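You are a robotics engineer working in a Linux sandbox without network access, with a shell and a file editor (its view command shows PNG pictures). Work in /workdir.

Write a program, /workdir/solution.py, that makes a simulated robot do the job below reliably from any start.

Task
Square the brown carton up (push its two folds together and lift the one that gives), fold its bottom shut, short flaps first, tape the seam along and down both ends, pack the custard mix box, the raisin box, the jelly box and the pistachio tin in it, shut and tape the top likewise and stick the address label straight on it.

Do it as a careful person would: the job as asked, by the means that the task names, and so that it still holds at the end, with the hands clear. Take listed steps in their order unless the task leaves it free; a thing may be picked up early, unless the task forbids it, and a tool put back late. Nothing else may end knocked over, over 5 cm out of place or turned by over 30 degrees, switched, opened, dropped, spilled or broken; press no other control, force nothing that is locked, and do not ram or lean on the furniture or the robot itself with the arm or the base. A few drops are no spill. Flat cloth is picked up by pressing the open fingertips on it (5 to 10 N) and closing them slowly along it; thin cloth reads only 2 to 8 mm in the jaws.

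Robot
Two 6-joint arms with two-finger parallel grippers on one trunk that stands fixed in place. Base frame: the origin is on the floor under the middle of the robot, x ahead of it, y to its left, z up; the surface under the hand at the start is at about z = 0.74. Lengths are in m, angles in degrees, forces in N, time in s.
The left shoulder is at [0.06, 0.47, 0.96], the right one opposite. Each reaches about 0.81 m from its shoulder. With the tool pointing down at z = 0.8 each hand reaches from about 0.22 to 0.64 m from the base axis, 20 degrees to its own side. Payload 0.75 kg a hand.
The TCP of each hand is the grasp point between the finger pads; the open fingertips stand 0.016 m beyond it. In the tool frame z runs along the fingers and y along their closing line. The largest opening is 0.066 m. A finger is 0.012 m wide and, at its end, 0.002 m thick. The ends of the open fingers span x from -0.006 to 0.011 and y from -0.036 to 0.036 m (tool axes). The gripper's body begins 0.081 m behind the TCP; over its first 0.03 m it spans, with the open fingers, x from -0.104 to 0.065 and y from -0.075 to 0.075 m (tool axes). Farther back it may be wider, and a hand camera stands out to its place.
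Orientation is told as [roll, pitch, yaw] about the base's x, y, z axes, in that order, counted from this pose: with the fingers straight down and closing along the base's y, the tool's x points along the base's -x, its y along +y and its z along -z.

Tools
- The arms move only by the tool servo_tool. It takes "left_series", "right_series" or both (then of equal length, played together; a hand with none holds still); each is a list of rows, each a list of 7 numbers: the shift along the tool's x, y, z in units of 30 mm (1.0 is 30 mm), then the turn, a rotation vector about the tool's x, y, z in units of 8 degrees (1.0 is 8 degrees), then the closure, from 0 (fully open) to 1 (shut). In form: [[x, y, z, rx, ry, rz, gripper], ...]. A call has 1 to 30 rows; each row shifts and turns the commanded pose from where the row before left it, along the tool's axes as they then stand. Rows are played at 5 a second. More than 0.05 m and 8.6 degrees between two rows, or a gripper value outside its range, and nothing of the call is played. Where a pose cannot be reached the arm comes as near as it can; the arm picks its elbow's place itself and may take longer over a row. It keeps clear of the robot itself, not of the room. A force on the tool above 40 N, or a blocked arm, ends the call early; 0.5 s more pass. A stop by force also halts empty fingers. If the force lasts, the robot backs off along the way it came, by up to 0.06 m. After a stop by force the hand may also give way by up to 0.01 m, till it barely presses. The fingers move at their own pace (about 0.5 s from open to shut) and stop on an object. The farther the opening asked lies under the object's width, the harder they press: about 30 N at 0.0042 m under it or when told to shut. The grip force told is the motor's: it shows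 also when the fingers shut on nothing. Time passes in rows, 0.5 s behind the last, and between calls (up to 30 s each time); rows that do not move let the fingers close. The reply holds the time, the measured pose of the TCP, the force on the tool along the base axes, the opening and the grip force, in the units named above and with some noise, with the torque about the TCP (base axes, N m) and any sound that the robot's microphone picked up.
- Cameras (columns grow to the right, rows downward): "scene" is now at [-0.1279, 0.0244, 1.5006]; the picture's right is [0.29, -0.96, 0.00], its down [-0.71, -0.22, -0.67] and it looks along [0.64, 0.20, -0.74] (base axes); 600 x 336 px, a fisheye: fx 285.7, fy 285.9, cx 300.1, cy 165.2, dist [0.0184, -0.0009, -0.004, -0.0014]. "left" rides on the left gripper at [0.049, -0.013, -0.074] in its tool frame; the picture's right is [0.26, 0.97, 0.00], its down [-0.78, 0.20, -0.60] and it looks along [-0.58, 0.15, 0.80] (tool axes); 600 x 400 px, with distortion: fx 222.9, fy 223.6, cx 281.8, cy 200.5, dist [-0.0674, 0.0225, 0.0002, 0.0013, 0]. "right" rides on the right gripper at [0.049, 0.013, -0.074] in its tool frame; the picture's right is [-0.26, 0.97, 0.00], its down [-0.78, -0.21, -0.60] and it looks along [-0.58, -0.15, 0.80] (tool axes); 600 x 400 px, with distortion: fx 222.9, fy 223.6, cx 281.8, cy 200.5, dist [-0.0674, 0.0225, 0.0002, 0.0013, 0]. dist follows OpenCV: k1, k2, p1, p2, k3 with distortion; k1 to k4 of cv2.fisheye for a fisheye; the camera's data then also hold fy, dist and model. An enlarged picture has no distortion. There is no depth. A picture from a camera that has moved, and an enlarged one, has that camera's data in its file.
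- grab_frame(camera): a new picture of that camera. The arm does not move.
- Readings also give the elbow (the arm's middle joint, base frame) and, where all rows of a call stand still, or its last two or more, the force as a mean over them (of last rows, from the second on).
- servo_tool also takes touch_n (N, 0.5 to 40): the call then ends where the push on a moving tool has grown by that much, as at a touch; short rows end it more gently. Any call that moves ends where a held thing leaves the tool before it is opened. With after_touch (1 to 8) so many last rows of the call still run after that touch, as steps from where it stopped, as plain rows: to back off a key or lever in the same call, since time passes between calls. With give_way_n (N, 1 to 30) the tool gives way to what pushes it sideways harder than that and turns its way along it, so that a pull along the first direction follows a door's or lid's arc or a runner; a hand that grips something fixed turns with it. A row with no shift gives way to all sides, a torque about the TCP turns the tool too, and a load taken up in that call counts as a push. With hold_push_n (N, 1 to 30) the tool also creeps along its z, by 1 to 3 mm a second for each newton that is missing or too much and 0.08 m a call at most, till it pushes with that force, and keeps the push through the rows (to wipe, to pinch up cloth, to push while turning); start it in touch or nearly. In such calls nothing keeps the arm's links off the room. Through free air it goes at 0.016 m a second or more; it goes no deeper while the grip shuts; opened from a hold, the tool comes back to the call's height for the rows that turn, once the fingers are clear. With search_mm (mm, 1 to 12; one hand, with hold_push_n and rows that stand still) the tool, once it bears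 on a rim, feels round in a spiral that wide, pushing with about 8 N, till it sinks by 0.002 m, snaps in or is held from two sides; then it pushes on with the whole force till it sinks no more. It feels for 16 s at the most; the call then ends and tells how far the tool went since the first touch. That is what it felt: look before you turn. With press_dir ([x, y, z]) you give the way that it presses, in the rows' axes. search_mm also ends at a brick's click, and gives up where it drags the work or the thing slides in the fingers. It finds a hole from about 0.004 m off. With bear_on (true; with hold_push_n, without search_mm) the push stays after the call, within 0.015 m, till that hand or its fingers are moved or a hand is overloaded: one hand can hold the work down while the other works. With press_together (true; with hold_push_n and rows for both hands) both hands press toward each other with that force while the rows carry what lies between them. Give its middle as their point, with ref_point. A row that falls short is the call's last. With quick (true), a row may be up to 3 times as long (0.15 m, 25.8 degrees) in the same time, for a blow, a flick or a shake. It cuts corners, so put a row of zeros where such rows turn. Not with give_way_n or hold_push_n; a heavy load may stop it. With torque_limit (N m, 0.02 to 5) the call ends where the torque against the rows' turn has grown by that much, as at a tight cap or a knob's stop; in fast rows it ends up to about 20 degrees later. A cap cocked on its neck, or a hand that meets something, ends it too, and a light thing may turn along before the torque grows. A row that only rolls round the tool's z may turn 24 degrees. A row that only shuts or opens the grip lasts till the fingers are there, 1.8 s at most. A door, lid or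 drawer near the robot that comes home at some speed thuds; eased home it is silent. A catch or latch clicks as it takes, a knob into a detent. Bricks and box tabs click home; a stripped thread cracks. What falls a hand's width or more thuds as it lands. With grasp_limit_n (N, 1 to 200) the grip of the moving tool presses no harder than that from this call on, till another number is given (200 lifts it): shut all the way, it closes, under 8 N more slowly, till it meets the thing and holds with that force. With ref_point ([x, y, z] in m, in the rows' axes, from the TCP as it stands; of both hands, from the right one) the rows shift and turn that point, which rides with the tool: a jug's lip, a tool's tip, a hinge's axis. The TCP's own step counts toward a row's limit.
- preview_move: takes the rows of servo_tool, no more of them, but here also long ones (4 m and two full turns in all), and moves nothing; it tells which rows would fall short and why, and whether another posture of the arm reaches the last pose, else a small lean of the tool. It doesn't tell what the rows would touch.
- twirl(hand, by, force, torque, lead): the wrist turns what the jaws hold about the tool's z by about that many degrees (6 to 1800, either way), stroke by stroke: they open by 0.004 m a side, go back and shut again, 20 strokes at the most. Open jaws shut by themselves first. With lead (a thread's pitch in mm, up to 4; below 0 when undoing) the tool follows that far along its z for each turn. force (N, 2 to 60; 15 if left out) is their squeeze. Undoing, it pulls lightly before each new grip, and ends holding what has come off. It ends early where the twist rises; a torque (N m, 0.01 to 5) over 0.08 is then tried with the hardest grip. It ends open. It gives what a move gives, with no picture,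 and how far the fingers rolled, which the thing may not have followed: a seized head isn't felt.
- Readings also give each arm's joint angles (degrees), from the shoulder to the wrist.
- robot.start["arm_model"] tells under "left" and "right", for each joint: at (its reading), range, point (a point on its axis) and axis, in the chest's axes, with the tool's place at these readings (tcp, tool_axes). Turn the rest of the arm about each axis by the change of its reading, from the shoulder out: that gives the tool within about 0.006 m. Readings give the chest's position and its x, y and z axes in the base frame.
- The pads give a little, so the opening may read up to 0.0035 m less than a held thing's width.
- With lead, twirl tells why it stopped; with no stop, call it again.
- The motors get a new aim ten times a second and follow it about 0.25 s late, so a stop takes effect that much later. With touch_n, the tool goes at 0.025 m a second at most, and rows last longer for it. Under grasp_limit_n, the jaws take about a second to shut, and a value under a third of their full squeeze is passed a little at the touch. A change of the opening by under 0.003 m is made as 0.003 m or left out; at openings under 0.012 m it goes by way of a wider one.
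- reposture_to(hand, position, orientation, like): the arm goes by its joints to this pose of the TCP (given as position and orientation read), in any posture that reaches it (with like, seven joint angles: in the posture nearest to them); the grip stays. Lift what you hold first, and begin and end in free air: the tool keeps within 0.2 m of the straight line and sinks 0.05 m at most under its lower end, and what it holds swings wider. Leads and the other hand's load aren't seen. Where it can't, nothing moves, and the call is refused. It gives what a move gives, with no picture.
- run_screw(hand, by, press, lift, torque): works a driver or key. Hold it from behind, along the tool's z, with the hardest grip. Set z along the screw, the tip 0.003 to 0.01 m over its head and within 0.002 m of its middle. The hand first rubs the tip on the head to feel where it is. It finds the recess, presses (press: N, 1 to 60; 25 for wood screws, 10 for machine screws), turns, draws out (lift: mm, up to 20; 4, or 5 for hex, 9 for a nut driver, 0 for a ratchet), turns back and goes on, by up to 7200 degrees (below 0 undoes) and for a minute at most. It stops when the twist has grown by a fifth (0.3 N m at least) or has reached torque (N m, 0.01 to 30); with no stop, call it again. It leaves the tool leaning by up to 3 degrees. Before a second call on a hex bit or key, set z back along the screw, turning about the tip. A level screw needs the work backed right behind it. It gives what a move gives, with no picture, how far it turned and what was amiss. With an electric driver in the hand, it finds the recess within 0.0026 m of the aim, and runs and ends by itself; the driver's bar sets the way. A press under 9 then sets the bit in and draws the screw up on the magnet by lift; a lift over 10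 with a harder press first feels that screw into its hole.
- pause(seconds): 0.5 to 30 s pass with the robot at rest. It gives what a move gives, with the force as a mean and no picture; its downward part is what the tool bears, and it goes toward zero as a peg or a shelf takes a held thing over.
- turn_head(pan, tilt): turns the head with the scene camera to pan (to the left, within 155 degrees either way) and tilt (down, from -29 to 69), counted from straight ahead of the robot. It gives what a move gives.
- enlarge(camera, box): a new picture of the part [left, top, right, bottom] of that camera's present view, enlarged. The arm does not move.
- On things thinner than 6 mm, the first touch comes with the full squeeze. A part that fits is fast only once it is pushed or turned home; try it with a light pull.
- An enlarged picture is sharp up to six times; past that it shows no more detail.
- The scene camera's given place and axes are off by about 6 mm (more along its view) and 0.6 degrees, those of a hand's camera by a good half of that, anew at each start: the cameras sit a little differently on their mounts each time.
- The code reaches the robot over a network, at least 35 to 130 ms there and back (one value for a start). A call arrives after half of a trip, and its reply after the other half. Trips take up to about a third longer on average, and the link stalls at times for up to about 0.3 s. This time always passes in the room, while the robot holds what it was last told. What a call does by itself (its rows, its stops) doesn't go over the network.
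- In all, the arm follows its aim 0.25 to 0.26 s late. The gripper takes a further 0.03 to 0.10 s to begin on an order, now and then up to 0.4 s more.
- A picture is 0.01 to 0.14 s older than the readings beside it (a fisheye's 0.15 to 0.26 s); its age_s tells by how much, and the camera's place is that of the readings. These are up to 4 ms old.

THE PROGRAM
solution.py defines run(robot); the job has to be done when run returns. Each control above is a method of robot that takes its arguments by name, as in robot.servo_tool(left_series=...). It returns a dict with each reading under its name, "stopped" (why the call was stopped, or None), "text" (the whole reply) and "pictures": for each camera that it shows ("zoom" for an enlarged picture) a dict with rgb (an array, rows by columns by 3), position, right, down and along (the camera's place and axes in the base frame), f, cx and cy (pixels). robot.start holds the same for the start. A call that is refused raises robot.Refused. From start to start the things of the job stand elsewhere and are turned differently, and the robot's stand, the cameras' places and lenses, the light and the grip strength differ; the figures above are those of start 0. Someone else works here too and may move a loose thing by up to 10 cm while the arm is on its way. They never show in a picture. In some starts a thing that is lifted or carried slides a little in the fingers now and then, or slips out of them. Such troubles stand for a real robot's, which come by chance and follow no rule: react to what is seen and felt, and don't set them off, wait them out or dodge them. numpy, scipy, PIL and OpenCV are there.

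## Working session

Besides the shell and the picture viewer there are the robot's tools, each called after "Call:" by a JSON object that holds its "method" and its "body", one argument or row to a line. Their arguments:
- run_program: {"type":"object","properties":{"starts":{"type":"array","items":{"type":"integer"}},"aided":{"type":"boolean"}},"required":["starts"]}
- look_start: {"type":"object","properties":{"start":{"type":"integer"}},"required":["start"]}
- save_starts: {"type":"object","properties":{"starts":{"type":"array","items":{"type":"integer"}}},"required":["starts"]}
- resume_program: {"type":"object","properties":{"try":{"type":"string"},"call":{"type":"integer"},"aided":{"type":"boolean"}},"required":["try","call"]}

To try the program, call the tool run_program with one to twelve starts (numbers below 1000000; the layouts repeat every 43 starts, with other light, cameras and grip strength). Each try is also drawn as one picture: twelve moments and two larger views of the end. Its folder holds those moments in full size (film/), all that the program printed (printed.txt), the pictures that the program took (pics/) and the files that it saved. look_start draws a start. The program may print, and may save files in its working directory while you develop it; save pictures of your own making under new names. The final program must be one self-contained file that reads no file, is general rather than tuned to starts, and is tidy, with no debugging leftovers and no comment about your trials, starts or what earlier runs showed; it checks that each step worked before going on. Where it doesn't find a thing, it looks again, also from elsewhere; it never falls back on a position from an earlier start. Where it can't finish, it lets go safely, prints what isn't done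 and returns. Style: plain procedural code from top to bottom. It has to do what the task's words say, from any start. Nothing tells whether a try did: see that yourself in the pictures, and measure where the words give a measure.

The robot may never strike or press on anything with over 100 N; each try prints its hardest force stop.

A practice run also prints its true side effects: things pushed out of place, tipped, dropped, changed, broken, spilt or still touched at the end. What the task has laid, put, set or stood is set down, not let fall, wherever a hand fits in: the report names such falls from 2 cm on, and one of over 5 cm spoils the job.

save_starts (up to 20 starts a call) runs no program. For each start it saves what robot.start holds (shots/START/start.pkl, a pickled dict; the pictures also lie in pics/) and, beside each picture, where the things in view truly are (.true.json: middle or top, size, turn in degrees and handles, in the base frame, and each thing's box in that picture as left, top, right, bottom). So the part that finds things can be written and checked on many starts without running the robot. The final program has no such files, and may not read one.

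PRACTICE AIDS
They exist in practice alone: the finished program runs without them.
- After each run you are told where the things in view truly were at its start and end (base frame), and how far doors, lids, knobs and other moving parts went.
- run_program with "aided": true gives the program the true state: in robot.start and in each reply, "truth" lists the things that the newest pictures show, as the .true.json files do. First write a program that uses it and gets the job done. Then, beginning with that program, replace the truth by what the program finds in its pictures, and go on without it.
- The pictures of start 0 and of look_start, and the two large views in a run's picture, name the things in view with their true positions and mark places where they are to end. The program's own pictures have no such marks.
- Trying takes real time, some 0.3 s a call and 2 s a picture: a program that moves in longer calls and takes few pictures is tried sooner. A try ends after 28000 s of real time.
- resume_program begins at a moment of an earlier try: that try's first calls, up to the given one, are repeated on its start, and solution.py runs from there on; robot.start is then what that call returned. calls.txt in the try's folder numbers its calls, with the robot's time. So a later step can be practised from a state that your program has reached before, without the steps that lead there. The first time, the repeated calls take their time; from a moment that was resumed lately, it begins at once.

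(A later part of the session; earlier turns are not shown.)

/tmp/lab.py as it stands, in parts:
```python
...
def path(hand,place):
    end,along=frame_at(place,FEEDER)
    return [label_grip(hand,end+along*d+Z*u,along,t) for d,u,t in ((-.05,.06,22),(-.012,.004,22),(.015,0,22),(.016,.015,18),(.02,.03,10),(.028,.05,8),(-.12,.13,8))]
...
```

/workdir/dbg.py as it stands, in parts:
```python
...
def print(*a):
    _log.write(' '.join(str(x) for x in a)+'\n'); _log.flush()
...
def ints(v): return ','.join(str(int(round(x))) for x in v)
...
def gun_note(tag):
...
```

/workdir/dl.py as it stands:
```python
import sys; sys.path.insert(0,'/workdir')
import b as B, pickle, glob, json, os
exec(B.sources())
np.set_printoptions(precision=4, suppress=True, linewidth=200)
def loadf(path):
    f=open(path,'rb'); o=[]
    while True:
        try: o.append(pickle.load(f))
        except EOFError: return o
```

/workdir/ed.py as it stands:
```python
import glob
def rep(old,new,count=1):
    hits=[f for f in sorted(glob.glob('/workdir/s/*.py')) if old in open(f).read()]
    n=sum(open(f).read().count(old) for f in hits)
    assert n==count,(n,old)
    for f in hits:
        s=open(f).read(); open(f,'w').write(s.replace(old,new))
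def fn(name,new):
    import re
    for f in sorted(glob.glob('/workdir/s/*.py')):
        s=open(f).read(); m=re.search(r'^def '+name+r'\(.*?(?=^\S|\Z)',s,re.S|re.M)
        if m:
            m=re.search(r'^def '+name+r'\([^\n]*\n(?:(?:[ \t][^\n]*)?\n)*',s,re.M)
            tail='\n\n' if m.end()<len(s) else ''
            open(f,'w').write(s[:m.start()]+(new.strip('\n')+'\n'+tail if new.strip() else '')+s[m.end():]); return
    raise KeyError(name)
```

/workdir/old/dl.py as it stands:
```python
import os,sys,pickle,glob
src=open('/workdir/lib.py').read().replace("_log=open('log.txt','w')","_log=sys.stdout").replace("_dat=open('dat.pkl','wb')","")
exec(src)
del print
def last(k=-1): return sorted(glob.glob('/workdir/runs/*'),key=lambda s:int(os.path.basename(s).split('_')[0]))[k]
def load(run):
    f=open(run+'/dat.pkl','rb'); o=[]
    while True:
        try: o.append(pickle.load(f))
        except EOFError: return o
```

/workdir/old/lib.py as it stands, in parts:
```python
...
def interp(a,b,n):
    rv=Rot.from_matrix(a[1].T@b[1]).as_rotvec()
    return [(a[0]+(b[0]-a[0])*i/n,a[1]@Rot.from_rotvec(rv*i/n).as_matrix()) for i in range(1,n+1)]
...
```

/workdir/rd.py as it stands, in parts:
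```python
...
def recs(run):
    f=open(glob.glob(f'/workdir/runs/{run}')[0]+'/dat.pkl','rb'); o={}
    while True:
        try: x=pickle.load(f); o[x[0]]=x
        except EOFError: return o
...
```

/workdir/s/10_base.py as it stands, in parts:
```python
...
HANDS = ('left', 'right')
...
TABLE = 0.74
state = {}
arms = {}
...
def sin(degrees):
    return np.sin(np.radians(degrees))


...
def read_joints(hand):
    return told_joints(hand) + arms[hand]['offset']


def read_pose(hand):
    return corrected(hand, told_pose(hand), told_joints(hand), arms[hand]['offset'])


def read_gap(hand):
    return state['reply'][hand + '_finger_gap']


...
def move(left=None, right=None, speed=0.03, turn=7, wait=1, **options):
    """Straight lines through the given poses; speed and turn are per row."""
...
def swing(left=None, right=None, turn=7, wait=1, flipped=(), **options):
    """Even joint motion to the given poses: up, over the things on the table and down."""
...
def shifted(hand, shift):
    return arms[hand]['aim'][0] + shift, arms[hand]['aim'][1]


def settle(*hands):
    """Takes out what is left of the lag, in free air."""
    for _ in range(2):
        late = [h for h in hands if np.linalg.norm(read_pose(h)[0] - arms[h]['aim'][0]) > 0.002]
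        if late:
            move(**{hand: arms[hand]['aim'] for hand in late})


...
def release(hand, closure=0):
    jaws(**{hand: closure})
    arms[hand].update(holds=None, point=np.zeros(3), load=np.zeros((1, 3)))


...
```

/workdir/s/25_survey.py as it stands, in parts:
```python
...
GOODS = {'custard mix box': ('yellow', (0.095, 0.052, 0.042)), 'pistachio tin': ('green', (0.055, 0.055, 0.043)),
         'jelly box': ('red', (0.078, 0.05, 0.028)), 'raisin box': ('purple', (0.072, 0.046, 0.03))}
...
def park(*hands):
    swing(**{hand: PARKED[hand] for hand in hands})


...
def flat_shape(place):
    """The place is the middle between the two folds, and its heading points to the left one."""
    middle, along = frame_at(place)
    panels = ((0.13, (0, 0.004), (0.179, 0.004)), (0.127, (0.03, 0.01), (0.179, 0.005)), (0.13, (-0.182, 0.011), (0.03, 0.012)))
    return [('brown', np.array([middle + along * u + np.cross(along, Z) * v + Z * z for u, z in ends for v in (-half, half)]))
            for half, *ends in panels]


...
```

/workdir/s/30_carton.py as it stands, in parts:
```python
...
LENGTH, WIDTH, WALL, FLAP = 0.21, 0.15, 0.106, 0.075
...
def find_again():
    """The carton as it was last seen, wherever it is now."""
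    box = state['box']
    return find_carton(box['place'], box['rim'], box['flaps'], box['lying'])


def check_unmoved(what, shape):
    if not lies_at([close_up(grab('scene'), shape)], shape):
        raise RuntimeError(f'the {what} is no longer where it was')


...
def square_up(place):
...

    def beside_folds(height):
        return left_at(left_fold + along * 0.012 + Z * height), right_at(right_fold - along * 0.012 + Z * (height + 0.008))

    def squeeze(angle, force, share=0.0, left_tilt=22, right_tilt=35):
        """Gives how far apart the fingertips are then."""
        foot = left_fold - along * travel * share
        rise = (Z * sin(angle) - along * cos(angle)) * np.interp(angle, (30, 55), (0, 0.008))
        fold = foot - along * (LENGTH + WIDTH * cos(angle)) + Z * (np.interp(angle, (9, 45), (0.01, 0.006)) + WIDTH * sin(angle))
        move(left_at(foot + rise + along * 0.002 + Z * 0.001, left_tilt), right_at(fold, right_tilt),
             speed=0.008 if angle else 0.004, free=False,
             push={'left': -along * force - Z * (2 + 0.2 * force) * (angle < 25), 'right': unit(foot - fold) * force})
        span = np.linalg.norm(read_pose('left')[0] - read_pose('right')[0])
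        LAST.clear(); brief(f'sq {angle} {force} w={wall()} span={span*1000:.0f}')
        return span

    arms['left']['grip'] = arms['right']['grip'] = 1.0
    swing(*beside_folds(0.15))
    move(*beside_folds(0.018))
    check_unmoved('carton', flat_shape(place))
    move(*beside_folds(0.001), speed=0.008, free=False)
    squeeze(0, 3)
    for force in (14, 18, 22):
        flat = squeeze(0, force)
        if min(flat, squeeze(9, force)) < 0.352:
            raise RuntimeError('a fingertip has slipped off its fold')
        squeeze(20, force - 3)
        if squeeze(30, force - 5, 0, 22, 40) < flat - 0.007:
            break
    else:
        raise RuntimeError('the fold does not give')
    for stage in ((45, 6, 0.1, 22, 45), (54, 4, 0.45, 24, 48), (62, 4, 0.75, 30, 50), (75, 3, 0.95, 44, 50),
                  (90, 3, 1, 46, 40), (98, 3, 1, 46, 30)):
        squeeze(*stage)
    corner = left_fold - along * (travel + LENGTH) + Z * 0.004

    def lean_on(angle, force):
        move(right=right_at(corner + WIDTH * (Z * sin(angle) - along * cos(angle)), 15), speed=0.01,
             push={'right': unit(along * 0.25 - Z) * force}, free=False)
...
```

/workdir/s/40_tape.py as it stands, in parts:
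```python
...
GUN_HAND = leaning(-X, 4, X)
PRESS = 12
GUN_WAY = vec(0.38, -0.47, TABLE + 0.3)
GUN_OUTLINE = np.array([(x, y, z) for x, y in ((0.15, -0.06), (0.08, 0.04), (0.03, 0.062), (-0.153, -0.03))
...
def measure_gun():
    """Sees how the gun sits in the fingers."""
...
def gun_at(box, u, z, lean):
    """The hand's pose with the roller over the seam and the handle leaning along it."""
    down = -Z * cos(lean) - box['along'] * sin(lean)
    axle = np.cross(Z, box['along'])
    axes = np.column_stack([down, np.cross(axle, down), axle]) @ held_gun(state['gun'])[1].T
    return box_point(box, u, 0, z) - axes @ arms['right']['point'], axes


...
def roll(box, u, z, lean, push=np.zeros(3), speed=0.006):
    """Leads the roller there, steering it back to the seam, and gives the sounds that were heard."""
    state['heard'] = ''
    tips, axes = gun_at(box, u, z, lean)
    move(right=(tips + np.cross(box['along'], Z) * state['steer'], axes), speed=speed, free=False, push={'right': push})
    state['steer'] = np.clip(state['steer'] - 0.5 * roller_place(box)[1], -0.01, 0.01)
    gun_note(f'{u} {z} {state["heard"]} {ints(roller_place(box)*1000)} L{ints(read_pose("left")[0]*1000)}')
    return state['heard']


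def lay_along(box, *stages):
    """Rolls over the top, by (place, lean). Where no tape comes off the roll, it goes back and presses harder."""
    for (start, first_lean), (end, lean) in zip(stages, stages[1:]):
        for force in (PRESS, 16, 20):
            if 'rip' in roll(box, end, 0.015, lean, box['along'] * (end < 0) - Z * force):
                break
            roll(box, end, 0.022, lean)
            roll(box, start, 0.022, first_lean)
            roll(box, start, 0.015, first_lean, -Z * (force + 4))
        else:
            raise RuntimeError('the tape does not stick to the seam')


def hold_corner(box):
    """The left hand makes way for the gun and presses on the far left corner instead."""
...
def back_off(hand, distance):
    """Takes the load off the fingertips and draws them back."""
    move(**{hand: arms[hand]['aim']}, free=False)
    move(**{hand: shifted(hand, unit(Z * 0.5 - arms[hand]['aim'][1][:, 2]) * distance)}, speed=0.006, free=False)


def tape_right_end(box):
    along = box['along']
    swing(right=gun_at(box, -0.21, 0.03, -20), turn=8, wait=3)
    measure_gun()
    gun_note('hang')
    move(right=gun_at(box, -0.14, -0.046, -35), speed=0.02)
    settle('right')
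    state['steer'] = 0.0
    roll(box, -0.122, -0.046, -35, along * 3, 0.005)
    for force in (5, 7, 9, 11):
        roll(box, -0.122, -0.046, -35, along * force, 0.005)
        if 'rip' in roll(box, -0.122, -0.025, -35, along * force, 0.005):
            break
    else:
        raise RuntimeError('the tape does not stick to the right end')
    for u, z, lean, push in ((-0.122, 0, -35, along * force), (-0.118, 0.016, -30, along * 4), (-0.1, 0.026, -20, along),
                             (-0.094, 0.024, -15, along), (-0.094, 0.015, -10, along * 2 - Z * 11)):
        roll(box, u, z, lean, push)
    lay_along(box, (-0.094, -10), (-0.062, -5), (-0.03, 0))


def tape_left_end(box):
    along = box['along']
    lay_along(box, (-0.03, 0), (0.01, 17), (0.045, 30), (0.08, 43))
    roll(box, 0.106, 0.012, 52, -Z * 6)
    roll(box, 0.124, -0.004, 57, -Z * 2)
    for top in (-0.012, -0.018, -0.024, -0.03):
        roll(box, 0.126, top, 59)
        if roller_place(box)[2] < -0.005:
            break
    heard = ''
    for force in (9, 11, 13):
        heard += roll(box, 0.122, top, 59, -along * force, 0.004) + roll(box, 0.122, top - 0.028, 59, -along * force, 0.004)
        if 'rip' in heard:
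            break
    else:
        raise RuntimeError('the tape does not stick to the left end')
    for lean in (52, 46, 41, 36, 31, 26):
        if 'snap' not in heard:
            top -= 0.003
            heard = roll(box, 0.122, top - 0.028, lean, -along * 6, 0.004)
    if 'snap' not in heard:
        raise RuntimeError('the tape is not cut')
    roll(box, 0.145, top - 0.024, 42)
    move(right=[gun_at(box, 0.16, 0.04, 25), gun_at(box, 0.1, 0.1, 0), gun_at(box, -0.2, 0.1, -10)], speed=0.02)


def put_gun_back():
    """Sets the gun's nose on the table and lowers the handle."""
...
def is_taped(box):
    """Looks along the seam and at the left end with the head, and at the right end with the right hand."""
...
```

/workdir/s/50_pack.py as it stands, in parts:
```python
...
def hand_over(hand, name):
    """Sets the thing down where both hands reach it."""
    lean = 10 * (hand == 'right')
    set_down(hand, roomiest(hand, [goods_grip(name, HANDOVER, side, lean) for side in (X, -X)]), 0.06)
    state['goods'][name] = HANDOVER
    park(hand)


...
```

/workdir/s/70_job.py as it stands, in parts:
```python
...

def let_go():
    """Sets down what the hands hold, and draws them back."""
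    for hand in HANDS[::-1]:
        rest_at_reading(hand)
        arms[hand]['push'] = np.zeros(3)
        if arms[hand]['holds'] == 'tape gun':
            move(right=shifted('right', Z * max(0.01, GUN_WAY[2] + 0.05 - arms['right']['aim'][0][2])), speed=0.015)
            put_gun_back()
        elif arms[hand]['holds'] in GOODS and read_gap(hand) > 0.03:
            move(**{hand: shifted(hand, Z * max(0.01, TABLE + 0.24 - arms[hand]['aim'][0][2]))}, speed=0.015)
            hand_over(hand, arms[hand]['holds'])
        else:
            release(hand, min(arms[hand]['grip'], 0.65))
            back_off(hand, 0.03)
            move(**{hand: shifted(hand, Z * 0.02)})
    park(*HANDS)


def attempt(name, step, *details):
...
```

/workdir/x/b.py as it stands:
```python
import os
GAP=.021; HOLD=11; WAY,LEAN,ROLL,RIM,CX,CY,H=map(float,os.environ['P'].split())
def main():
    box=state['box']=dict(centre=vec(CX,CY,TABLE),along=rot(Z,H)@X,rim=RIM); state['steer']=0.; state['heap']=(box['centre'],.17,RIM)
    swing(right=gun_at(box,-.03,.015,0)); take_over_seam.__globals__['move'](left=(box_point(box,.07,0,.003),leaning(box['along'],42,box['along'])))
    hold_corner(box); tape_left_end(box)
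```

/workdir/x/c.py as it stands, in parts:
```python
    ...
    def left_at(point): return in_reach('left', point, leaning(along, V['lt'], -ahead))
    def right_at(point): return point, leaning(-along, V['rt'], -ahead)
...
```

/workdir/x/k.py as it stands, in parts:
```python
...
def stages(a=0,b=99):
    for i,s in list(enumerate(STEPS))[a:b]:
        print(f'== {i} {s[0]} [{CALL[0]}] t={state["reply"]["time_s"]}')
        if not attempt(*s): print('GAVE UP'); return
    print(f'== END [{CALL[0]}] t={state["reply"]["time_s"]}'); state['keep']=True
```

```bash
cd /workdir; cat s/20_vision.py; cat tail.py; cat l.sh ll.sh sm.sh m.sh rd.py; ls runs | tail -30
```

```text
# ---------------------------------------------------------------- seeing
# A shape is a list of (colour, corners) pairs, each a convex solid.

HUES = {'brown': (67, 13, 0.24), 'yellow': (82, 9, 0.6), 'red': (36, 12, 0.45), 'orange': (67, 12, 0.62),
        'green': (150, 32, 0.16), 'purple': (-31, 35, 0.14)}


def in_view(picture, points):
    height, width = picture['rgb'].shape[:2]
    pixels = project(picture, points)
    offset = points - picture['position']
    ahead = offset @ picture['along'] > 0.25 * np.linalg.norm(offset, axis=-1)
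    return pixels, ahead & (pixels > 0).all(-1) & (pixels < (width - 1, height - 1)).all(-1)


def sample(image, pixels):
    flat = pixels.reshape(-1, 2)
    return ndimage.map_coordinates(image, [flat[:, 1], flat[:, 0]], order=1, cval=np.nan).reshape(pixels.shape[:-1])


def table_colour(picture):
    grid = np.stack(np.meshgrid(np.arange(0.22, 0.62, 0.01), np.arange(-0.55, 0.45, 0.01), [TABLE]), -1).reshape(-1, 3)
    pixels, seen = in_view(picture, grid)
    if seen.sum() < 40:
        return vec(215, 182, 146)
    colours = picture['rgb'][pixels[seen, 1].astype(int), pixels[seen, 0].astype(int)].astype(float)
    return np.median(colours[colours.min(1) >= 0.8 * np.percentile(colours.min(1), 95)], 0)


def develop(picture, white=None):
    """Adds hue, saturation and brightness, all counted from the colour of the table."""
    picture = dict(picture, white=table_colour(picture) if white is None else white)
    light = cv2.GaussianBlur(picture['rgb'].astype(np.float32), (0, 0), 0.7) / picture['white'].astype(np.float32)
    red, green, blue = np.moveaxis(np.log(light + 0.04), -1, 0)
    a, b = (red - green) / 2 ** 0.5, (red + green - 2 * blue) / 6 ** 0.5
    picture.update(hue=np.degrees(np.arctan2(b, a)), saturation=np.hypot(a, b), value=light.max(-1), pale=light.min(-1))
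    return picture


def likeness(picture, colour):
    """How much each pixel looks like that colour, 0 to 1."""
    if colour == 'white':
        return np.clip(picture['pale'] / 0.3 - 1, 0, 1) * np.clip(2 - picture['saturation'] / 0.11, 0, 1)
    if colour not in picture:
        hue, spread, strength = HUES[colour]
        picture[colour] = (np.clip(2 - np.abs(wrap(picture['hue'] - hue)) / spread * 1.2, 0, 1)
                           * np.clip(picture['saturation'] / strength * 1.3 - 0.55, 0, 1)
                           * np.clip(picture['value'] / 0.06 - 1, 0, 1))
        if colour == 'brown':
            picture[colour] *= np.clip((0.75 - picture['saturation']) / 0.1, 0, 1)
    return picture[colour]


def block(middle, along, size):
    """Corners of an upright block with its top's middle at that point."""
    return np.array([middle + along * size[0] * a + np.cross(along, Z) * size[1] * b - Z * size[2] * c
                     for a in (-0.5, 0.5) for b in (-0.5, 0.5) for c in (0, 1)])


def drum(middle, axis, radius, length):
    """Corners of a cylinder that reaches from that point against its axis."""
    spoke = unit(np.cross(axis, vec(0.6, 0.7, 0.4))) * radius
    ring = np.array([middle + spoke * cos(a) + np.cross(axis, spoke) * sin(a) for a in range(0, 360, 15)])
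    return np.vstack([ring, ring - axis * length])


def contour(picture, shape, spacing):
    """Points along the shape's outline, as (solid, corner, next corner, share), with their outward normals."""
    hulls, found, normals = [], [], []
    for _, corners in shape:
        offset = corners - picture['position']
        flat = np.stack([offset @ picture['right'], offset @ picture['down']], -1)
        flat = (flat / np.maximum(offset @ picture['along'], 0.01)[:, None] * picture['f']).astype(np.float32)
        hulls.append((flat, cv2.convexHull(flat, returnPoints=False)[:, 0]))
    for number, (flat, order) in enumerate(hulls):
        corners = shape[number][1]
        for i, j in zip(order, np.roll(order, -1)):
            count = min(40, max(1, int(np.linalg.norm(flat[j] - flat[i]) / spacing)))
            shares = (np.arange(count) + 0.5) / count
            points = corners[i] + shares[:, None] * (corners[j] - corners[i])
            pixels, seen = in_view(picture, points)
            way = project(picture, points + (corners[j] - corners[i]) * 0.01) - pixels
            normal = way[:, ::-1] * (1, -1) / (np.linalg.norm(way, axis=1, keepdims=True) + 1e-9)
            depths = (corners[[i, j]] - picture['position']) @ picture['along']
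            for share, out, inside in zip(shares, normal, seen):
                k = share * depths[1] / (depths[0] + share * (depths[1] - depths[0]))
                spot = tuple(map(float, flat[i] + k * (flat[j] - flat[i]) + out * 2))
                if inside and not any(cv2.pointPolygonTest(other[hull], spot, False) > 0
                                      for n, (other, hull) in enumerate(hulls) if n != number):
                    found.append((number, i, j, share))
                    normals.append(out)
    return found, np.array(normals).reshape(-1, 2)


def contour_points(shape, found):
    first = np.cumsum([0] + [len(corners) for _, corners in shape])
    corners = np.vstack([corners for _, corners in shape])
    number, i, j = np.array(found)[:, :3].astype(int).T
    share = np.array(found)[:, 3:]
    return corners[first[number] + i] * (1 - share) + corners[first[number] + j] * share


def match_edges(picture, shape, reach):
    """For each point of the outline, the nearby pixel where the shape's colour ends."""
    depth = np.linalg.norm(shape[0][1].mean(0) - picture['position'])
    found, normals = contour(picture, shape, max(2.5, 0.004 * picture['f'] / depth))
    if not found:
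        return [], normals, normals, 0
    points = contour_points(shape, found)
    pixels = project(picture, points)
    scale = picture['f'] / np.linalg.norm(points - picture['position'], axis=1)
    reach = np.maximum(2.0, reach * scale)
    steps = np.arange(-np.ceil(reach.max()) - 4, np.ceil(reach.max()) + 4.1, 0.5)
    lines = pixels[:, None] + normals[:, None] * steps[:, None]
    profiles = np.zeros(lines.shape[:2])
    for number, (colour, _) in enumerate(shape):
        mine = np.array([entry[0] == number for entry in found])
        profiles[mine] = sample(likeness(picture, colour), lines[mine])
    fall = -ndimage.gaussian_filter1d(profiles, 2.4, order=1, mode='nearest') * 6
    score = np.nan_to_num(fall) * (np.abs(steps) <= reach[:, None]) * (1 - 0.3 * np.abs(steps) / reach[:, None])
    best = np.clip(score.argmax(1), 1, len(steps) - 8)
    rows = np.arange(len(found))
    before, peak, after = (np.nan_to_num(fall[rows, best + k]) for k in (-1, 0, 1))
    offset = steps[best] + 0.25 * np.clip((after - before) / np.maximum(2 * peak - before - after, 1e-6), -1, 1)
    lit = sample(picture['value'], lines[rows, best + 7]) > 0.3
    hidden = ~(sample(picture['value'], pixels + normals * 3) > 0.3)
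    if shape[0][0] == 'white':
        lit, hidden = True, ~(sample(picture['value'], pixels - normals * 3) > 0.3)
    good = (peak > 0.35) & lit
    return ([entry for entry, keep in zip(found, good) if keep], (normals / np.hypot(0.8, 0.0011 * scale)[:, None])[good],
            (pixels + normals * offset[:, None])[good], int((good | ~hidden).sum()))


def fit(scene, guess, spread, reaches=(0.02, 0.012, 0.006, 0.004)):
    """Moves the numbers of a scene, a function that gives (picture, shape) pairs, till the outlines fit.

    Gives the numbers, and the share and the count of the outline's visible points that lie on an edge.
    """
    guess, spread = np.array(guess, float), np.array(spread, float)
    numbers, close, visible = guess, 0, 1
    for reach in reaches:
        matches = [match_edges(picture, shape, reach) for picture, shape in scene(numbers)]

        def misses(values):
            return np.concatenate([np.zeros(0)] + [
                ((project(picture, contour_points(shape, found)) - targets) * normals).sum(1)
                for (picture, shape), (found, normals, targets, _) in zip(scene(values), matches) if found])

        now = misses(numbers)
        slopes = np.column_stack([(misses(numbers + step * 0.01) - now) / 0.01 for step in np.diag(spread)])
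        for _ in range(5):
            weights = 0.3 / (1 + (now / (reach * 200)) ** 2)
            step = np.linalg.solve(slopes.T @ (slopes * weights[:, None]) + np.eye(len(guess)),
                                   slopes.T @ (now * weights) + (numbers - guess) / spread)
            numbers = numbers - step * spread
            now = misses(numbers)
        close, visible = int((np.abs(now) < 1.5).sum()), max(1, sum(match[3] for match in matches))
    return numbers, close / visible, close


def search(picture, shape_at, middle, reach, headings):
    """The places within reach where the shape's colours fill its outline best, one for each heading, best first."""
    eye, found = picture['position'], []
    corners = np.vstack([corners for _, corners in shape_at(vec(*middle[:2], headings[0]))])
    level, size = corners[:, 2].mean(), np.linalg.norm(corners[:, :2] - middle[:2], axis=1).max() * 1.7
    cell = max(size / 45, reach / 120)
    half, span = int(size / cell), int(reach / cell)
    marks = np.arange(-half - span, half + span + 1) * cell
    grid = np.stack(np.meshgrid(middle[0] + marks, middle[1] + marks, [level], indexing='ij'), -1)[:, :, 0]
    pixels, seen = in_view(picture, grid)
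    within = (np.linalg.norm(grid[..., :2] - middle[:2], axis=-1) < reach) & (np.abs(grid[..., 0] - 0.42) < 0.23)
    plans = {}
    for angle in headings:
        masks, scores = {}, 0
        for colour, corners in shape_at(vec(*middle[:2], angle)):
            cast = eye[:2] + (corners - eye)[:, :2] * (level - eye[2]) / (corners[:, 2:] - eye[2])
            cells = np.round((cast - middle[:2])[:, ::-1] / cell + half).astype(np.int32)
            cv2.fillConvexPoly(masks.setdefault(colour, np.zeros((2 * half + 1,) * 2, np.float32)), cv2.convexHull(cells), 1)
        for colour, mask in masks.items():
            if colour not in plans:
                plans[colour] = (np.nan_to_num(sample(likeness(picture, colour), pixels)) * seen).astype(np.float32)
            ring = cv2.dilate(mask, np.ones((9, 9))) - np.max(list(masks.values()), 0)
            ring = np.maximum(ring, 0)
            scores = scores + cv2.filter2D(plans[colour], -1, mask / mask.sum() - 0.7 * ring / ring.sum()) / len(masks)
        best = np.unravel_index(np.where(within, scores, -1).argmax(), scores.shape)
        found.append((scores[best], vec(*grid[best][:2], angle)))
    return sorted(found, key=lambda entry: -entry[0])


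def spot(picture, shape_at, middle, reach, headings):
    """Where the shape roughly is in this picture, or None."""
    for _ in range(2):
        score, middle = search(picture, shape_at, middle, reach, headings)[0]
        reach = min(reach, 0.05)
    return middle if score > 0.15 else None


def close_up(picture, shape):
    corners = np.vstack([corners for _, corners in shape])
    middle = (corners.min(0) + corners.max(0)) / 2
    return enlarge(picture, middle, np.linalg.norm(corners - middle, axis=1).max() + 0.03)


def measure(pictures, shape_at, guess, spread, reaches=(0.014, 0.008, 0.005, 0.003)):
    return fit(lambda numbers: [(picture, shape_at(numbers)) for picture in pictures], guess, spread, reaches)


def sight(camera, shape_at, guess, spread, reach, headings, least=0.4):
    """The numbers of a shape, which begin with its place, from one new picture; None if it isn't seen well."""
    picture = grab(camera)
    place = spot(picture, lambda place: shape_at(np.append(place, guess[3:])), guess, reach, headings)
    if place is None:
        return None
    guess = np.append(place, guess[3:])
    if camera == 'scene':
        picture = close_up(picture, shape_at(guess))
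    numbers, share, count = measure([picture], shape_at, guess, spread)
    seen(picture, shape_at, numbers, share, count)
    return numbers if share > least and count > 10 else None


def find(what, shape_at, guess, spread=(0.01, 0.01, 5), reach=0.13, headings=None, least=0.4):
    """Looks with the head; if that fails, again with the arms aside, and then with a hand's camera."""
    headings = guess[2] + np.arange(-42, 43, 6) if headings is None else headings
    numbers = sight('scene', shape_at, guess, spread, reach, headings, least)
    if numbers is None:
        park(*[hand for hand in HANDS if not arms[hand]['holds']])
        numbers = sight('scene', shape_at, guess, spread, reach + 0.08, headings, least)
    for hand in HANDS[::1 if guess[1] > 0 else -1]:
        if numbers is None and not arms[hand]['holds']:
            point = vec(guess[0], guess[1], TABLE + 0.05)
            view = looking_at(hand, point, unit(shoulder(hand) - point + Z * 0.9), 0.4, point - shoulder(hand))
            if allowed(solve(hand, view)):
                swing(**{hand: view}, wait=3)
                numbers = sight(hand, shape_at, guess, spread, reach, headings, least + 0.2)
                park(hand)
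    if numbers is None:
        raise RuntimeError(f'the {what} is not to be seen')
    return numbers


def looking_at(hand, point, back, distance, side):
    """The pose whose camera looks at a point from the direction `back`, with the camera's side towards `side`."""
    camera, view = vec(0.049, -0.013 * SIDE[hand], -0.074 - TIP), vec(-0.58, 0.15 * SIDE[hand], 0.8)
    axes = tool_axes(-back, side) @ tool_axes(view, X).T
    return point + unit(back) * distance - axes @ camera, axes

def run(robot):
    robot=Spy(robot)
    try:
        wake_up(robot); restore(); main()
    except Exception: print(traceback.format_exc()[-800:])
    dump()
    if not state.get('keep'): robot.r.turn_head(pan=150,tilt=-20)
#!/bin/bash
R=$(ls -d runs/* | sort -V | tail -1); cat $R/log.txt
#!/bin/bash
# ll.sh N PATTERN [width]: filtered logs of the last N runs
for R in $(ls -d runs/* | sort -V | tail -$1); do echo "## $R"; grep -E "$2|STOP|SHORT|Error|Refused" $R/log.txt | cut -c1-${3:-150}; done
#!/bin/bash
# sm.sh "1 2 3" cols scale [run]: montage of the program's overlays
R=${4:-$(ls -d runs/* | sort -V | tail -1)}
rm -f v/m.png
python3 montage.py v/m.png ${2:-3} ${3:-0.7} $(for n in $1; do ls $R/seen_$(printf %02d $n).jpg; done)
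#!/bin/bash
# m.sh pattern cols scale [skip] [run]
R=${5:-$(ls -d runs/* | sort -V | tail -1)}
rm -f v/m.png
python3 montage.py v/m.png ${2:-3} ${3:-0.7} $(for p in $1; do ls $R/pics/*$p.png; done | sort | tail -n +$((${4:-0}+1)))
import sys,pickle,glob,numpy as np
from dl import *
def recs(run):
    f=open(glob.glob(f'/workdir/runs/{run}')[0]+'/dat.pkl','rb'); o={}
    while True:
        try: x=pickle.load(f); o[x[0]]=x
        except EOFError: return o
if __name__=='__main__':
    R=recs(sys.argv[1])
    for c in range(int(sys.argv[2]),int(sys.argv[3])+1):
        _,A,r,T,K=R[c]; arms.update(A); state['reply']=r; s=f'{c} t={r["time_s"]:.0f}'
        for h in (sys.argv[4:] or HANDS):
            p=read_pose(h)[0]; f=lambda v:','.join(str(int(round(x))) for x in v)
            s+=f' |{h[0]} {f((p-Z*TABLE)*1000)} e{f((p-A[h]["aim"][0])*1000)} F{f(read_force(h))} q{f(told_joints(h))} g{read_gap(h)*1000:.0f}'
        print(s,r.get('heard',''),(r.get('stopped') or '')[:40])
077_start4
077_start8
078_start0
078_start10
078_start14
078_start15
078_start17
078_start18
078_start3
078_start7
079_start3
080_start0
080_start1
080_start14
080_start15
080_start17
080_start5
080_start7
080_start9
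081_start14
082_start1
082_start14
082_start15
082_start3
082_start4
082_start6
082_start7
082_start8
083_start3
084_start3
```

```bash
cd /workdir; grep -H -A3 SHORT runs/08*/log.txt | cut -c1-260 | head -40; grep -n "approached as far" -r runs/082_start*/printed.txt runs/082_start*/calls.txt | head -3; cat runs/082_start6/log.txt | sed -n '/== 2/,$p' | cut -c1-170 | grep -v "lies\|seen" | head -90
```

```text
runs/080_start0/log.txt:SHORT 130 [('left hand out of reach, approached as far as the arm can', "row 13 (row 13: the arm can't take that pose from this posture; short by 0.005 m and 7.0 degrees)")]
runs/080_start0/log.txt-   R 130 {'left hand out of reach, approached as far as the arm can': "row 13 (row 13: the arm can't take that pose from this posture; short by 0.005 m and 7.0 degrees)"}
runs/080_start0/log.txt-[136] pinch 0.0025 |l 277,-197,225 e-1,0,-2 F-2,6,4
runs/080_start0/log.txt-[137] l=98 r=98 f=52 b=-1 w=88.1 c=383,-205,917 -57 |l 310,-175,208 e-2,1,1 F0,-1,1
--
runs/080_start17/log.txt:SHORT 144 [('left hand out of reach, approached as far as the arm can', 'row 9 (row 9: joint 6 at its end (1 is at the shoulder); short by 0.022 m and 4.0 degrees)')]
runs/080_start17/log.txt-   R 144 {'left hand out of reach, approached as far as the arm can': 'row 9 (row 9: joint 6 at its end (1 is at the shoulder); short by 0.022 m and 4.0 degrees)'}
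runs/080_start17/log.txt-[148] seen 12 scene 380,-227 [104.8  -3.3   0.8  -2.7  -2.6  -0. ] 0.77 222
runs/080_start17/log.txt-  lies [-0.5 -0.2] 0.76 222
--
runs/082_start1/log.txt:SHORT 422 [('left hand out of reach, approached as far as the arm can', "row 8 (row 8: the arm can't take that pose from this posture; short by 0.009 m and 3.0 degrees)")]
runs/082_start1/log.txt-   R 422 {'left hand out of reach, approached as far as the arm can': "row 8 (row 8: the arm can't take that pose from this posture; short by 0.009 m and 3.0 degrees)"}
runs/082_start1/log.txt-[427] pinch 0.0024 |l 263,-205,151 e0,0,3 F-2,9,4
runs/082_start1/log.txt-[428] l=95 r=99 f=-13 b=53 w=89.7 c=374,-212,748 -60 |l 314,-177,137 e0,-1,4 F0,-1,4
--
runs/082_start15/log.txt:SHORT 166 [('left hand out of reach, approached as far as the arm can', "row 13 (row 13: the arm can't take that pose from this posture; short by 0.002 m and 3.0 degrees)")]
runs/082_start15/log.txt-   R 166 {'left hand out of reach, approached as far as the arm can': "row 13 (row 13: the arm can't take that pose from this posture; short by 0.002 m and 3.0 degrees)"}
runs/082_start15/log.txt-[172] pinch 0.0029 |l 286,-194,227 e3,2,0 F-2,8,1
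runs/082_start15/log.txt-[173] l=99 r=100 f=52 b=-1 w=90.4 c=389,-209,916 -55 |l 317,-175,210 e1,1,3 F0,2,4
== 2 shut and tape the bottom [87] t=182.8
[95] pinch 0.0032 |r 335,-148,161 e0,1,1 F0,-3,1
[102] stands l=-0 r=0 f=0 b=-1 w=88.6 c=379,-205,916 -59 |r 298,-640,256 e-2,0,-4 F4,-3,1
[110] 0 l=2 r=1 f=0 b=-1 w=88.6 c=380,-206,916 -58 |l 322,-114,239 e0,1,0 F-3,6,0 |r 418,-273,247 e-1,0,0 F3,1,-1
[111] 20 l=19 r=19 f=0 b=-1 w=88.6 c=379,-207,916 -59 |l 333,-132,236 e0,0,1 F-3,8,0 |r 407,-256,244 e1,-4,1 F3,-3,-1
[112] 45 l=41 r=41 f=0 b=-1 w=88.5 c=379,-207,916 -59 |l 343,-150,222 e0,0,3 F-3,6,5 |r 396,-236,231 e1,-3,0 F2,-3,4
[113] 70 l=66 r=56 f=-4 b=-2 w=85.7 c=382,-199,916 -56 |l 350,-160,202 e15,5,6 F-1,9,8 |r 400,-217,218 e-1,-3,0 F-5,-6,2
[114] 97 l=96 r=72 f=-1 b=-1 w=87.4 c=383,-198,916 -54 |l 323,-175,176 e0,-1,2 F0,-2,6 |r 406,-198,202 e-2,1,0 F-4,-4,2
[115] 97 l=101 r=95 f=-1 b=-1 w=87.4 c=384,-198,916 -54 |r 405,-194,175 e-1,-1,0 F1,1,4
[116] l=95 r=96 f=-1 b=-1 w=87.4 c=384,-198,916 -54 |l 277,-96,234 e1,1,0 F1,-5,-2
[121] pinch 0.003 |l 279,-195,227 e0,0,0 F-2,6,3
[122] l=96 r=97 f=50 b=-1 w=89.7 c=386,-203,916 -55 |l 313,-176,211 e0,-2,4 F0,-2,1
[123] l=87 r=87 f=52 b=-1 w=89.7 c=386,-203,916 -55 |r 440,-177,250 e0,1,1 F-8,-4,-2
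[124] -1.2618612457294838 l=88 r=87 f=56 b=3 w=89.7 c=385,-204,916 -55 |l 314,-175,207 e1,-1,0 F0,-1,8 |r 425,-188,248 e1,0,-2 F9,5,2
[125] 7.369069377135258 l=88 r=88 f=59 b=13 w=89.7 c=384,-206,916 -56 |l 315,-175,205 e2,-1,-1 F-4,-4,9 |r 416,-197,247 e0,-5,-2 F12,6,1
[126] 15 l=87 r=88 f=59 b=19 w=90.8 c=382,-208,917 -58 |l 315,-175,205 e1,-1,-2 F-5,-3,10 |r 409,-201,246 e1,-5,-4 F11,6,3
[127] 30 l=87 r=88 f=60 b=34 w=91.0 c=381,-209,917 -59 |l 314,-175,204 e1,0,-2 F-3,-6,11 |r 397,-210,240 e1,-5,-4 F10,5,2
[128] 42 l=88 r=88 f=60 b=46 w=90.9 c=380,-210,917 -59 |l 314,-175,204 e1,-1,-2 F-4,-2,9 |r 389,-215,233 e2,-5,-4 F10,3,4
[129] 52 l=88 r=88 f=60 b=58 w=90.4 c=382,-209,916 -59 |l 315,-174,204 e2,0,-2 F-2,-2,10 |r 384,-219,220 e1,-7,-2 F8,3,5
[130] l=88 r=88 f=57 b=61 w=90.4 c=382,-209,916 -59 |l 315,-175,206 e1,-1,-1 F-3,0,4 |r 382,-221,213 e0,-8,-2 F8,2,6
[132] l=88 r=88 f=55 b=61 w=90.4 c=381,-210,916 -59 |l 286,-81,228 e7,1,3 F3,-5,-3
[133] l=90 r=90 f=90 b=90 w=90.4 c=384,-208,916 -59 |r 385,-217,185 e3,-4,2 F2,0,26
[149] gun 0.022 14.0 |l 339,-149,188 e-4,0,4 F-3,5,23 |r 413,-547,7 e-2,2,-3 F1,0,2
[152] gun 0.0219 23.1 |r 411,-554,166 e-4,-5,1 F-1,0,-6
[157] hang true=-210,-21,26 dR=-2,-1,0 c=383,-209
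[161] -0.122 -0.046  -122,-1,-46 L339,-149,929 true=-120,-6,-49 dR=-1,-1,1 c=383,-209
[162] -0.122 -0.046 rip -119,0,-44 L339,-149,929 true=-121,-1,-53 dR=1,0,2 c=383,-209
[163] -0.122 -0.025  -114,-3,-23 L339,-149,929 true=-121,-3,-37 dR=2,0,5 c=383,-209
[164] -0.122 -0.046  -109,0,-40 L339,-149,929 true=-121,-7,-58 dR=-2,-1,7 c=383,-209
[165] -0.122 -0.025  -108,-2,-21 L339,-149,929 true=-123,-10,-42 dR=-3,-1,8 c=383,-209
[166] -0.122 -0.046  -104,1,-37 L339,-149,929 true=-123,-14,-60 dR=-6,-3,9 c=383,-209
[167] -0.122 -0.025  -102,-3,-20 L339,-149,929 true=-124,-23,-43 dR=-8,-4,9 c=383,-209
[168] -0.122 -0.046  -98,1,-34 L339,-149,929 true=-124,-25,-61 dR=-9,-6,10 c=383,-209
[169] -0.122 -0.025  -94,-2,-17 L339,-149,929 true=-125,-34,-45 dR=-12,-8,11 c=383,-209
TROUBLE [169] shut and tape the bottom: the tape does not stick to the right end tape_right_end:1358<shut_and_tape:1666<attempt:1722
TROUBLE [183] shut and tape the bottom: the left hand cannot reach [0.514 0.07  0.956] swing:282<slide:1129<bring_to:1641<shut_and_tape:1658<attempt:1722
TROUBLE [194] shut and tape the bottom: the left hand cannot reach [0.514 0.07  0.956] swing:282<slide:1129<bring_to:1641<shut_and_tape:1658<attempt:1722
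GAVE UP
```

```bash
cd /workdir; python3 rd.py 080_start17 141 156 left | cut -c1-150; python3 - <<'E'
import sys; sys.path.insert(0,'/workdir')
from rd import *
R=recs('080_start17')
for c in (130,140,143,144,145,150,155,160,170,200):
    print(c,np.round(R[c][1]['left']['sag'],2))
E
sed -n 143,147p runs/080_start17/calls.txt | cut -c1-200
```

```text
141 t=286 |l 294,-186,235 e-4,-1,-2 F2,-5,-2 q68,37,85,-2,-25,42 g24  
142 t=288 |l 285,-160,254 e-5,0,2 F3,-6,-3 q68,31,93,-3,-27,43 g24  
143 t=289 |l 287,-160,274 e-3,1,1 F0,-2,-3 q68,29,92,-3,-24,43 g24  
144 t=292 |l 473,58,226 e143,-442,-34 F1,-2,-3 q42,16,102,-147,-8,172 g24  
145 t=296 |l 331,500,255 e1,0,-5 F4,0,0 q-8,-15,115,3,80,-9 g24  
146 t=298 |l 331,500,255 e1,0,-5 F4,0,0 q-8,-15,116,3,80,-9 g24  
147 t=298 |l 331,500,255 e1,0,-5 F4,0,0 q-8,-15,116,3,80,-9 g24  
148 t=298 |l 331,500,255 e1,0,-5 F4,0,0 q-8,-15,116,3,80,-9 g24  
149 t=303 |l 330,500,254 e0,0,-6 F2,0,-1 q-8,-15,116,3,80,-9 g24  
150 t=304 |l 330,500,254 e0,0,-6 F2,0,-1 q-8,-15,116,3,80,-9 g24  
151 t=304 |l 330,500,254 e0,0,-6 F2,0,-1 q-8,-15,116,3,80,-9 g24  
152 t=304 |l 330,500,254 e0,0,-6 F2,0,-1 q-8,-15,116,3,80,-9 g24  
153 t=306 |l 330,500,254 e0,0,-6 F3,0,0 q-8,-15,116,3,80,-9 g24  
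154 t=308 |l 329,500,254 e-1,0,-6 F2,-1,-2 q-8,-15,116,3,80,-9 g24  
155 t=309 |l 329,500,255 e-1,0,-5 F2,0,0 q-8,-15,116,3,80,-9 g24  
156 t=311 |l 329,500,255 e-1,0,-5 F2,1,-1 q-8,-15,116,3,80,-9 g24  
130 [ 0.03 -0.92  0.01  0.56 -0.04 -0.18]
140 [ 0.13 -0.85  0.32 -0.59 -0.13  1.07]
143 [-0.1  -0.51  0.25 -0.82 -0.84 -0.93]
144 [-0.1  -0.51  0.25 -0.82 -0.84 -0.93]
145 [-0.1  -0.51  0.25 -0.82 -0.84 -0.93]
150 [-0.1  -0.51  0.25 -0.82 -0.84 -0.93]
155 [-0.1  -0.51  0.25 -0.82 -0.84 -0.93]
160 [-0.   -0.42  0.1  -0.23 -0.33 -0.18]
170 [ 0.03 -0.74 -0.9  -0.01  0.49  0.05]
200 [-0.08 -1.35 -0.05 -0.03 -0.46  0.11]
143 289.2 s servo_tool
144 292.3 s servo_tool
145 296.1 s reposture_to
146 298.0 s reposture_to
147 298.1 s grab_frame
```

```bash
cd /workdir; python3 - <<'E'
from ed import *
fn('let_go','''
def let_go():
    """Sets down what the hands hold, and draws them back."""
    for hand in HANDS[::-1]:
        arms[hand].update(aim=read_pose(hand), joints=read_joints(hand), way=np.zeros(6), push=np.zeros(3))
        holds = arms[hand]['holds'] if read_gap(hand) > 0.012 else None
        if holds == 'tape gun':
            move(right=shifted('right', Z * max(0.01, GUN_WAY[2] + 0.05 - arms['right']['aim'][0][2])), speed=0.015)
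            put_gun_back()
        elif holds in GOODS:
            move(**{hand: shifted(hand, Z * max(0.01, TABLE + 0.24 - arms[hand]['aim'][0][2]))}, speed=0.015)
            hand_over(hand, holds)
        else:
            release(hand, min(arms[hand]['grip'], 0.65))
            back_off(hand, 0.03)
            move(**{hand: shifted(hand, Z * 0.02)})
    park(*HANDS)
''')
rep('''    def beside_folds(height):
        return left_at(left_fold + along * 0.012 + Z * height), right_at(right_fold - along * 0.012 + Z * (height + 0.008))
''','''    def beside_folds(height):
        return left_at(left_fold + along * 0.012 + Z * height), right_at(right_fold - along * 0.012 + Z * (height + level))
''')
rep('''Z * (np.interp(angle, (9, 45), (0.01, 0.006)) + WIDTH * sin(angle))''','''Z * (np.interp(angle, (9, 45), (level, 0.006)) + WIDTH * sin(angle))''')
rep('''    swing(*beside_folds(0.15))
    move(*beside_folds(0.018))
    check_unmoved('carton', flat_shape(place))
    move(*beside_folds(0.001), speed=0.008, free=False)
    squeeze(0, 3)
    for force in (14, 18, 22):
        flat = squeeze(0, force)
''','''    level = 0.006
    swing(*beside_folds(0.15))
    move(*beside_folds(0.018))
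    check_unmoved('carton', flat_shape(place))
    for level, force in ((0.006, 14), (0.004, 17), (0.008, 20)):
        move(*beside_folds(0.001), speed=0.008, free=False)
        squeeze(0, 3)
        flat = squeeze(0, force)
''')
rep('''        if squeeze(30, force - 5, 0, 22, 40) < flat - 0.007:
            break
''','''        if squeeze(30, force - 5, 0, 22, 40) < flat - 0.007:
            break
        move(shifted('left', along * 0.012), shifted('right', -along * 0.03), speed=0.008, free=False)
''')
fn('lay_along','''
def lay_along(box, *stages):
    """Rolls over the top, by (place, lean). Where no tape comes off the roll, it goes back and presses harder."""
    for (start, first_lean), (end, lean) in zip(stages, stages[1:]):
        for force in (12, 16, 20):
            if 'rip' in roll(box, end, 0.015, lean, box['along'] * (end < 0) - Z * force):
                break
            roll(box, end, 0.022, lean)
            roll(box, start, 0.022, first_lean)
            roll(box, start, 0.015, first_lean, -Z * (force + 4))
        else:
            raise RuntimeError('the tape does not stick to the seam')
''')
rep('PRESS = 12\n','WL, WF = -55, 6.5\n')
fn('tape_right_end','''
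def tape_right_end(box):
    along = box['along']
    swing(right=gun_at(box, -0.21, 0.03, -20), turn=8, wait=3)
    measure_gun()
    gun_note('hang')
    move(right=gun_at(box, -0.14, -0.046, WL), speed=0.02)
    settle('right')
    state['steer'] = 0.0
    roll(box, -0.122, -0.046, WL, along * 3, 0.005)
    for force in (WF, WF + 2, WF + 4):
        heard = ''.join(roll(box, -0.122, z, WL, along * force, 0.005) for z in (-0.046, -0.025, 0))
        if heard.count('rip') >= 2:
            break
        roll(box, -0.13, 0, WL)
        roll(box, -0.13, -0.046, WL)
    else:
        raise RuntimeError('the tape does not stick to the right end')
    for u, z, lean, push in ((-0.118, 0.016, -38, along * 4), (-0.1, 0.026, -20, along),
                             (-0.094, 0.024, -10, along), (-0.094, 0.015, -5, along * 2 - Z * 11)):
        roll(box, u, z, lean, push)
    lay_along(box, (-0.094, -5), (-0.062, 0), (-0.03, 0))
''')
rep('''    lay_along(box, (-0.03, 0), (0.01, 17), (0.045, 30), (0.08, 43))
''','''    lay_along(box, (-0.03, 0), (0.01, 10), (0.045, 15), (0.08, 22))
    roll(box, 0.092, 0.015, 35, -Z * 7)
''')
rep("roll(box, 0.106, 0.012, 52, -Z * 6)","roll(box, 0.106, 0.012, 52, -Z * 4)")
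rep('''L{ints(read_pose("left")[0]*1000)}')''','''g{read_gap("right")*1000:.1f}')''')
E
cat > x/g.py <<'E'
def main():
    box=state['box']
    tape_right_end(box); hold_corner(box); tape_left_end(box); put_gun_back(); back_off('left',0.05); release('left'); park(*HANDS)
    print('TAPED',is_taped(find_again())); state['keep']=True
E
grep -n "gun 0" runs/082_start{6,8,14}/log.txt; python3 rd.py 082_start6 152 155 right; ./b.py k,g 082_start6 153
```

```text
runs/082_start6/log.txt:62:[149] gun 0.022 14.0 |l 339,-149,188 e-4,0,4 F-3,5,23 |r 413,-547,7 e-2,2,-3 F1,0,2
runs/082_start6/log.txt:63:[152] gun 0.0219 23.1 |r 411,-554,166 e-4,-5,1 F-1,0,-6
runs/082_start8/log.txt:68:[162] gun 0.0232 14.0 |l 343,-151,190 e0,0,6 F0,0,24 |r 517,-502,8 e-1,0,-2 F1,0,6
runs/082_start8/log.txt:69:[165] gun 0.0218 27.4 |r 516,-504,163 e-2,-2,-2 F2,0,-6
runs/082_start8/log.txt:105:[245] gun 0.022 14.5 |l 343,-155,190 e1,1,6 F0,0,23 |r 520,-499,11 e-1,0,1 F-2,1,4
runs/082_start8/log.txt:106:[248] gun 0.0218 27.6 |r 517,-497,164 e-3,1,-1 F0,-1,-7
runs/082_start8/log.txt:140:[314] gun 0.022 13.3 |l 345,-154,190 e2,1,6 F-2,3,24 |r 521,-498,9 e-2,1,-1 F-2,0,3
runs/082_start14/log.txt:80:[180] gun 0.022 12.7 |l 345,-148,184 e-3,1,0 F-2,2,21 |r 379,-504,10 e-2,1,0 F1,0,4
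runs/082_start14/log.txt:81:[183] gun 0.022 21.1 |r 376,-513,164 e-5,-7,-1 F1,0,-7
152 t=308 |r 411,-554,166 e-4,-5,1 F-1,0,-6 q-14,4,112,1,60,168 g22  
153 t=311 |r 377,-474,303 e-3,-4,3 F1,0,-8 q-1,-10,102,2,84,168 g22  
154 t=317 |r 552,-461,365 e0,-3,-5 F-3,1,-5 q-15,13,72,41,80,-39 g22  
155 t=317 |r 552,-461,365 e0,-3,-5 F-3,1,-5 q-15,13,72,41,80,-39 g22  
resume 082_start6 153
```

Call:
{"method": "resume_program", "body": {
  "try": "082_start6",
  "call": 153,
  "aided": true
}}

```text
start 6: the program ran to its end; ended at 425 s after 53 calls; force stops 0; side effects: none; picture: runs/085_start6/film.png
truly, at the start (base frame, m): brown carton middle [0.381, -0.045, 0.742], turned -79.0 degrees; custard mix box middle [0.405, 0.32, 0.771], turned 113.0 degrees; brown carton inside top [0.335, -0.054, 0.818], turned -79.0 degrees; raisin box middle [0.3, 0.287, 0.765], turned 113.0 degrees; jelly box middle [0.341, 0.174, 0.764], turned -163.0 degrees; pistachio tin middle [0.448, 0.203, 0.771], turned 110.0 degrees; address label middle [0.615, 0.106, 0.815], turned -97.0 degrees; goods board middle [0.367, 0.248, 0.745], turned 110.0 degrees; brown carton left bottom flap middle [0.29, -0.032, 0.748], turned to 0.0 degrees (shut 90.0, open 0.0); brown carton front bottom flap middle [0.292, -0.063, 0.742], turned to 0.0 degrees (shut 90.0, open 0.0); brown carton left wall middle [0.375, -0.015, 0.748], turned to 2.0 degrees (shut 90.0, open 0.0); brown carton back bottom flap middle [0.321, -0.21, 0.751], turned to 0.0 degrees (shut 90.0, open 0.0); brown carton left top flap middle [0.461, 0.002, 0.748], turned to 0.0 degrees (shut 90.0, open 0.0); brown carton back wall middle [0.411, -0.192, 0.751], turned to 178.0 degrees (shut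 90.0, open 0.0); brown carton front top flap middle [0.471, -0.027, 0.742], turned to 0.0 degrees (shut 90.0, open 0.0); brown carton back top flap middle [0.5, -0.174, 0.751], turned to 0.0 degrees (shut 90.0, open 0.0)
truly, at the end (base frame, m): brown carton middle [0.317, -0.249, 0.869], turned -59.0 degrees; custard mix box middle [0.405, 0.32, 0.771], turned 113.0 degrees; brown carton inside top [0.382, -0.21, 0.916], turned -59.0 degrees; raisin box middle [0.3, 0.287, 0.765], turned 113.0 degrees; jelly box middle [0.341, 0.174, 0.764], turned -163.0 degrees; pistachio tin middle [0.448, 0.203, 0.771], turned 110.0 degrees; address label middle [0.615, 0.106, 0.815], turned -97.0 degrees; red tape gun middle [0.468, -0.525, 0.769], turned 1.0 degrees; goods board middle [0.367, 0.248, 0.745], turned 110.0 degrees; brown carton right wall middle [0.437, -0.301, 0.869], turned to 90.3 degrees (shut 90.0, open 0.0); brown carton right bottom flap middle [0.417, -0.268, 0.918], turned to 90.0 degrees (shut 90.0, open 0.0); brown carton front bottom flap middle [0.349, -0.23, 0.922], turned to 90.2 degrees (shut 90.0, open 0.0); brown carton right top flap middle [0.437, -0.301, 0.782], turned to -0.0 degrees (shut 90.0, open 0.0)
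truly, parts that move: brown carton left bottom flap turns from 90 (shut) to 0 (open) degrees: 0 at the start, 0 to 101.1 on the way, 90 at the end; brown carton front bottom flap turns from 90 (shut) to 0 (open) degrees: 0 at the start, -4 to 90.3 on the way, 90.2 at the end; brown carton left wall turns from 90 (shut) to 0 (open) degrees: 2 at the start, 2 to 134.7 on the way, 90.3 at the end; brown carton back bottom flap turns from 90 (shut) to 0 (open) degrees: 0 at the start, -11.5 to 90.3 on the way, 90.3 at the end; brown carton left top flap turns from 90 (shut) to 0 (open) degrees: 0 at the start, 0 to 0 on the way, 0 at the end; brown carton back wall turns from 90 (shut) to 0 (open) degrees: 178 at the start, 45.3 to 178 on the way, 89.7 at the end; brown carton front top flap turns from 90 (shut) to 0 (open) degrees: 0 at the start, -3 to 1.4 on the way, -0.8 at the end; brown carton back top flap turns from 90 (shut) to 0 (open) degrees: 0 at the start, -0.2 to 3.1 on the way, 1 at the end
```

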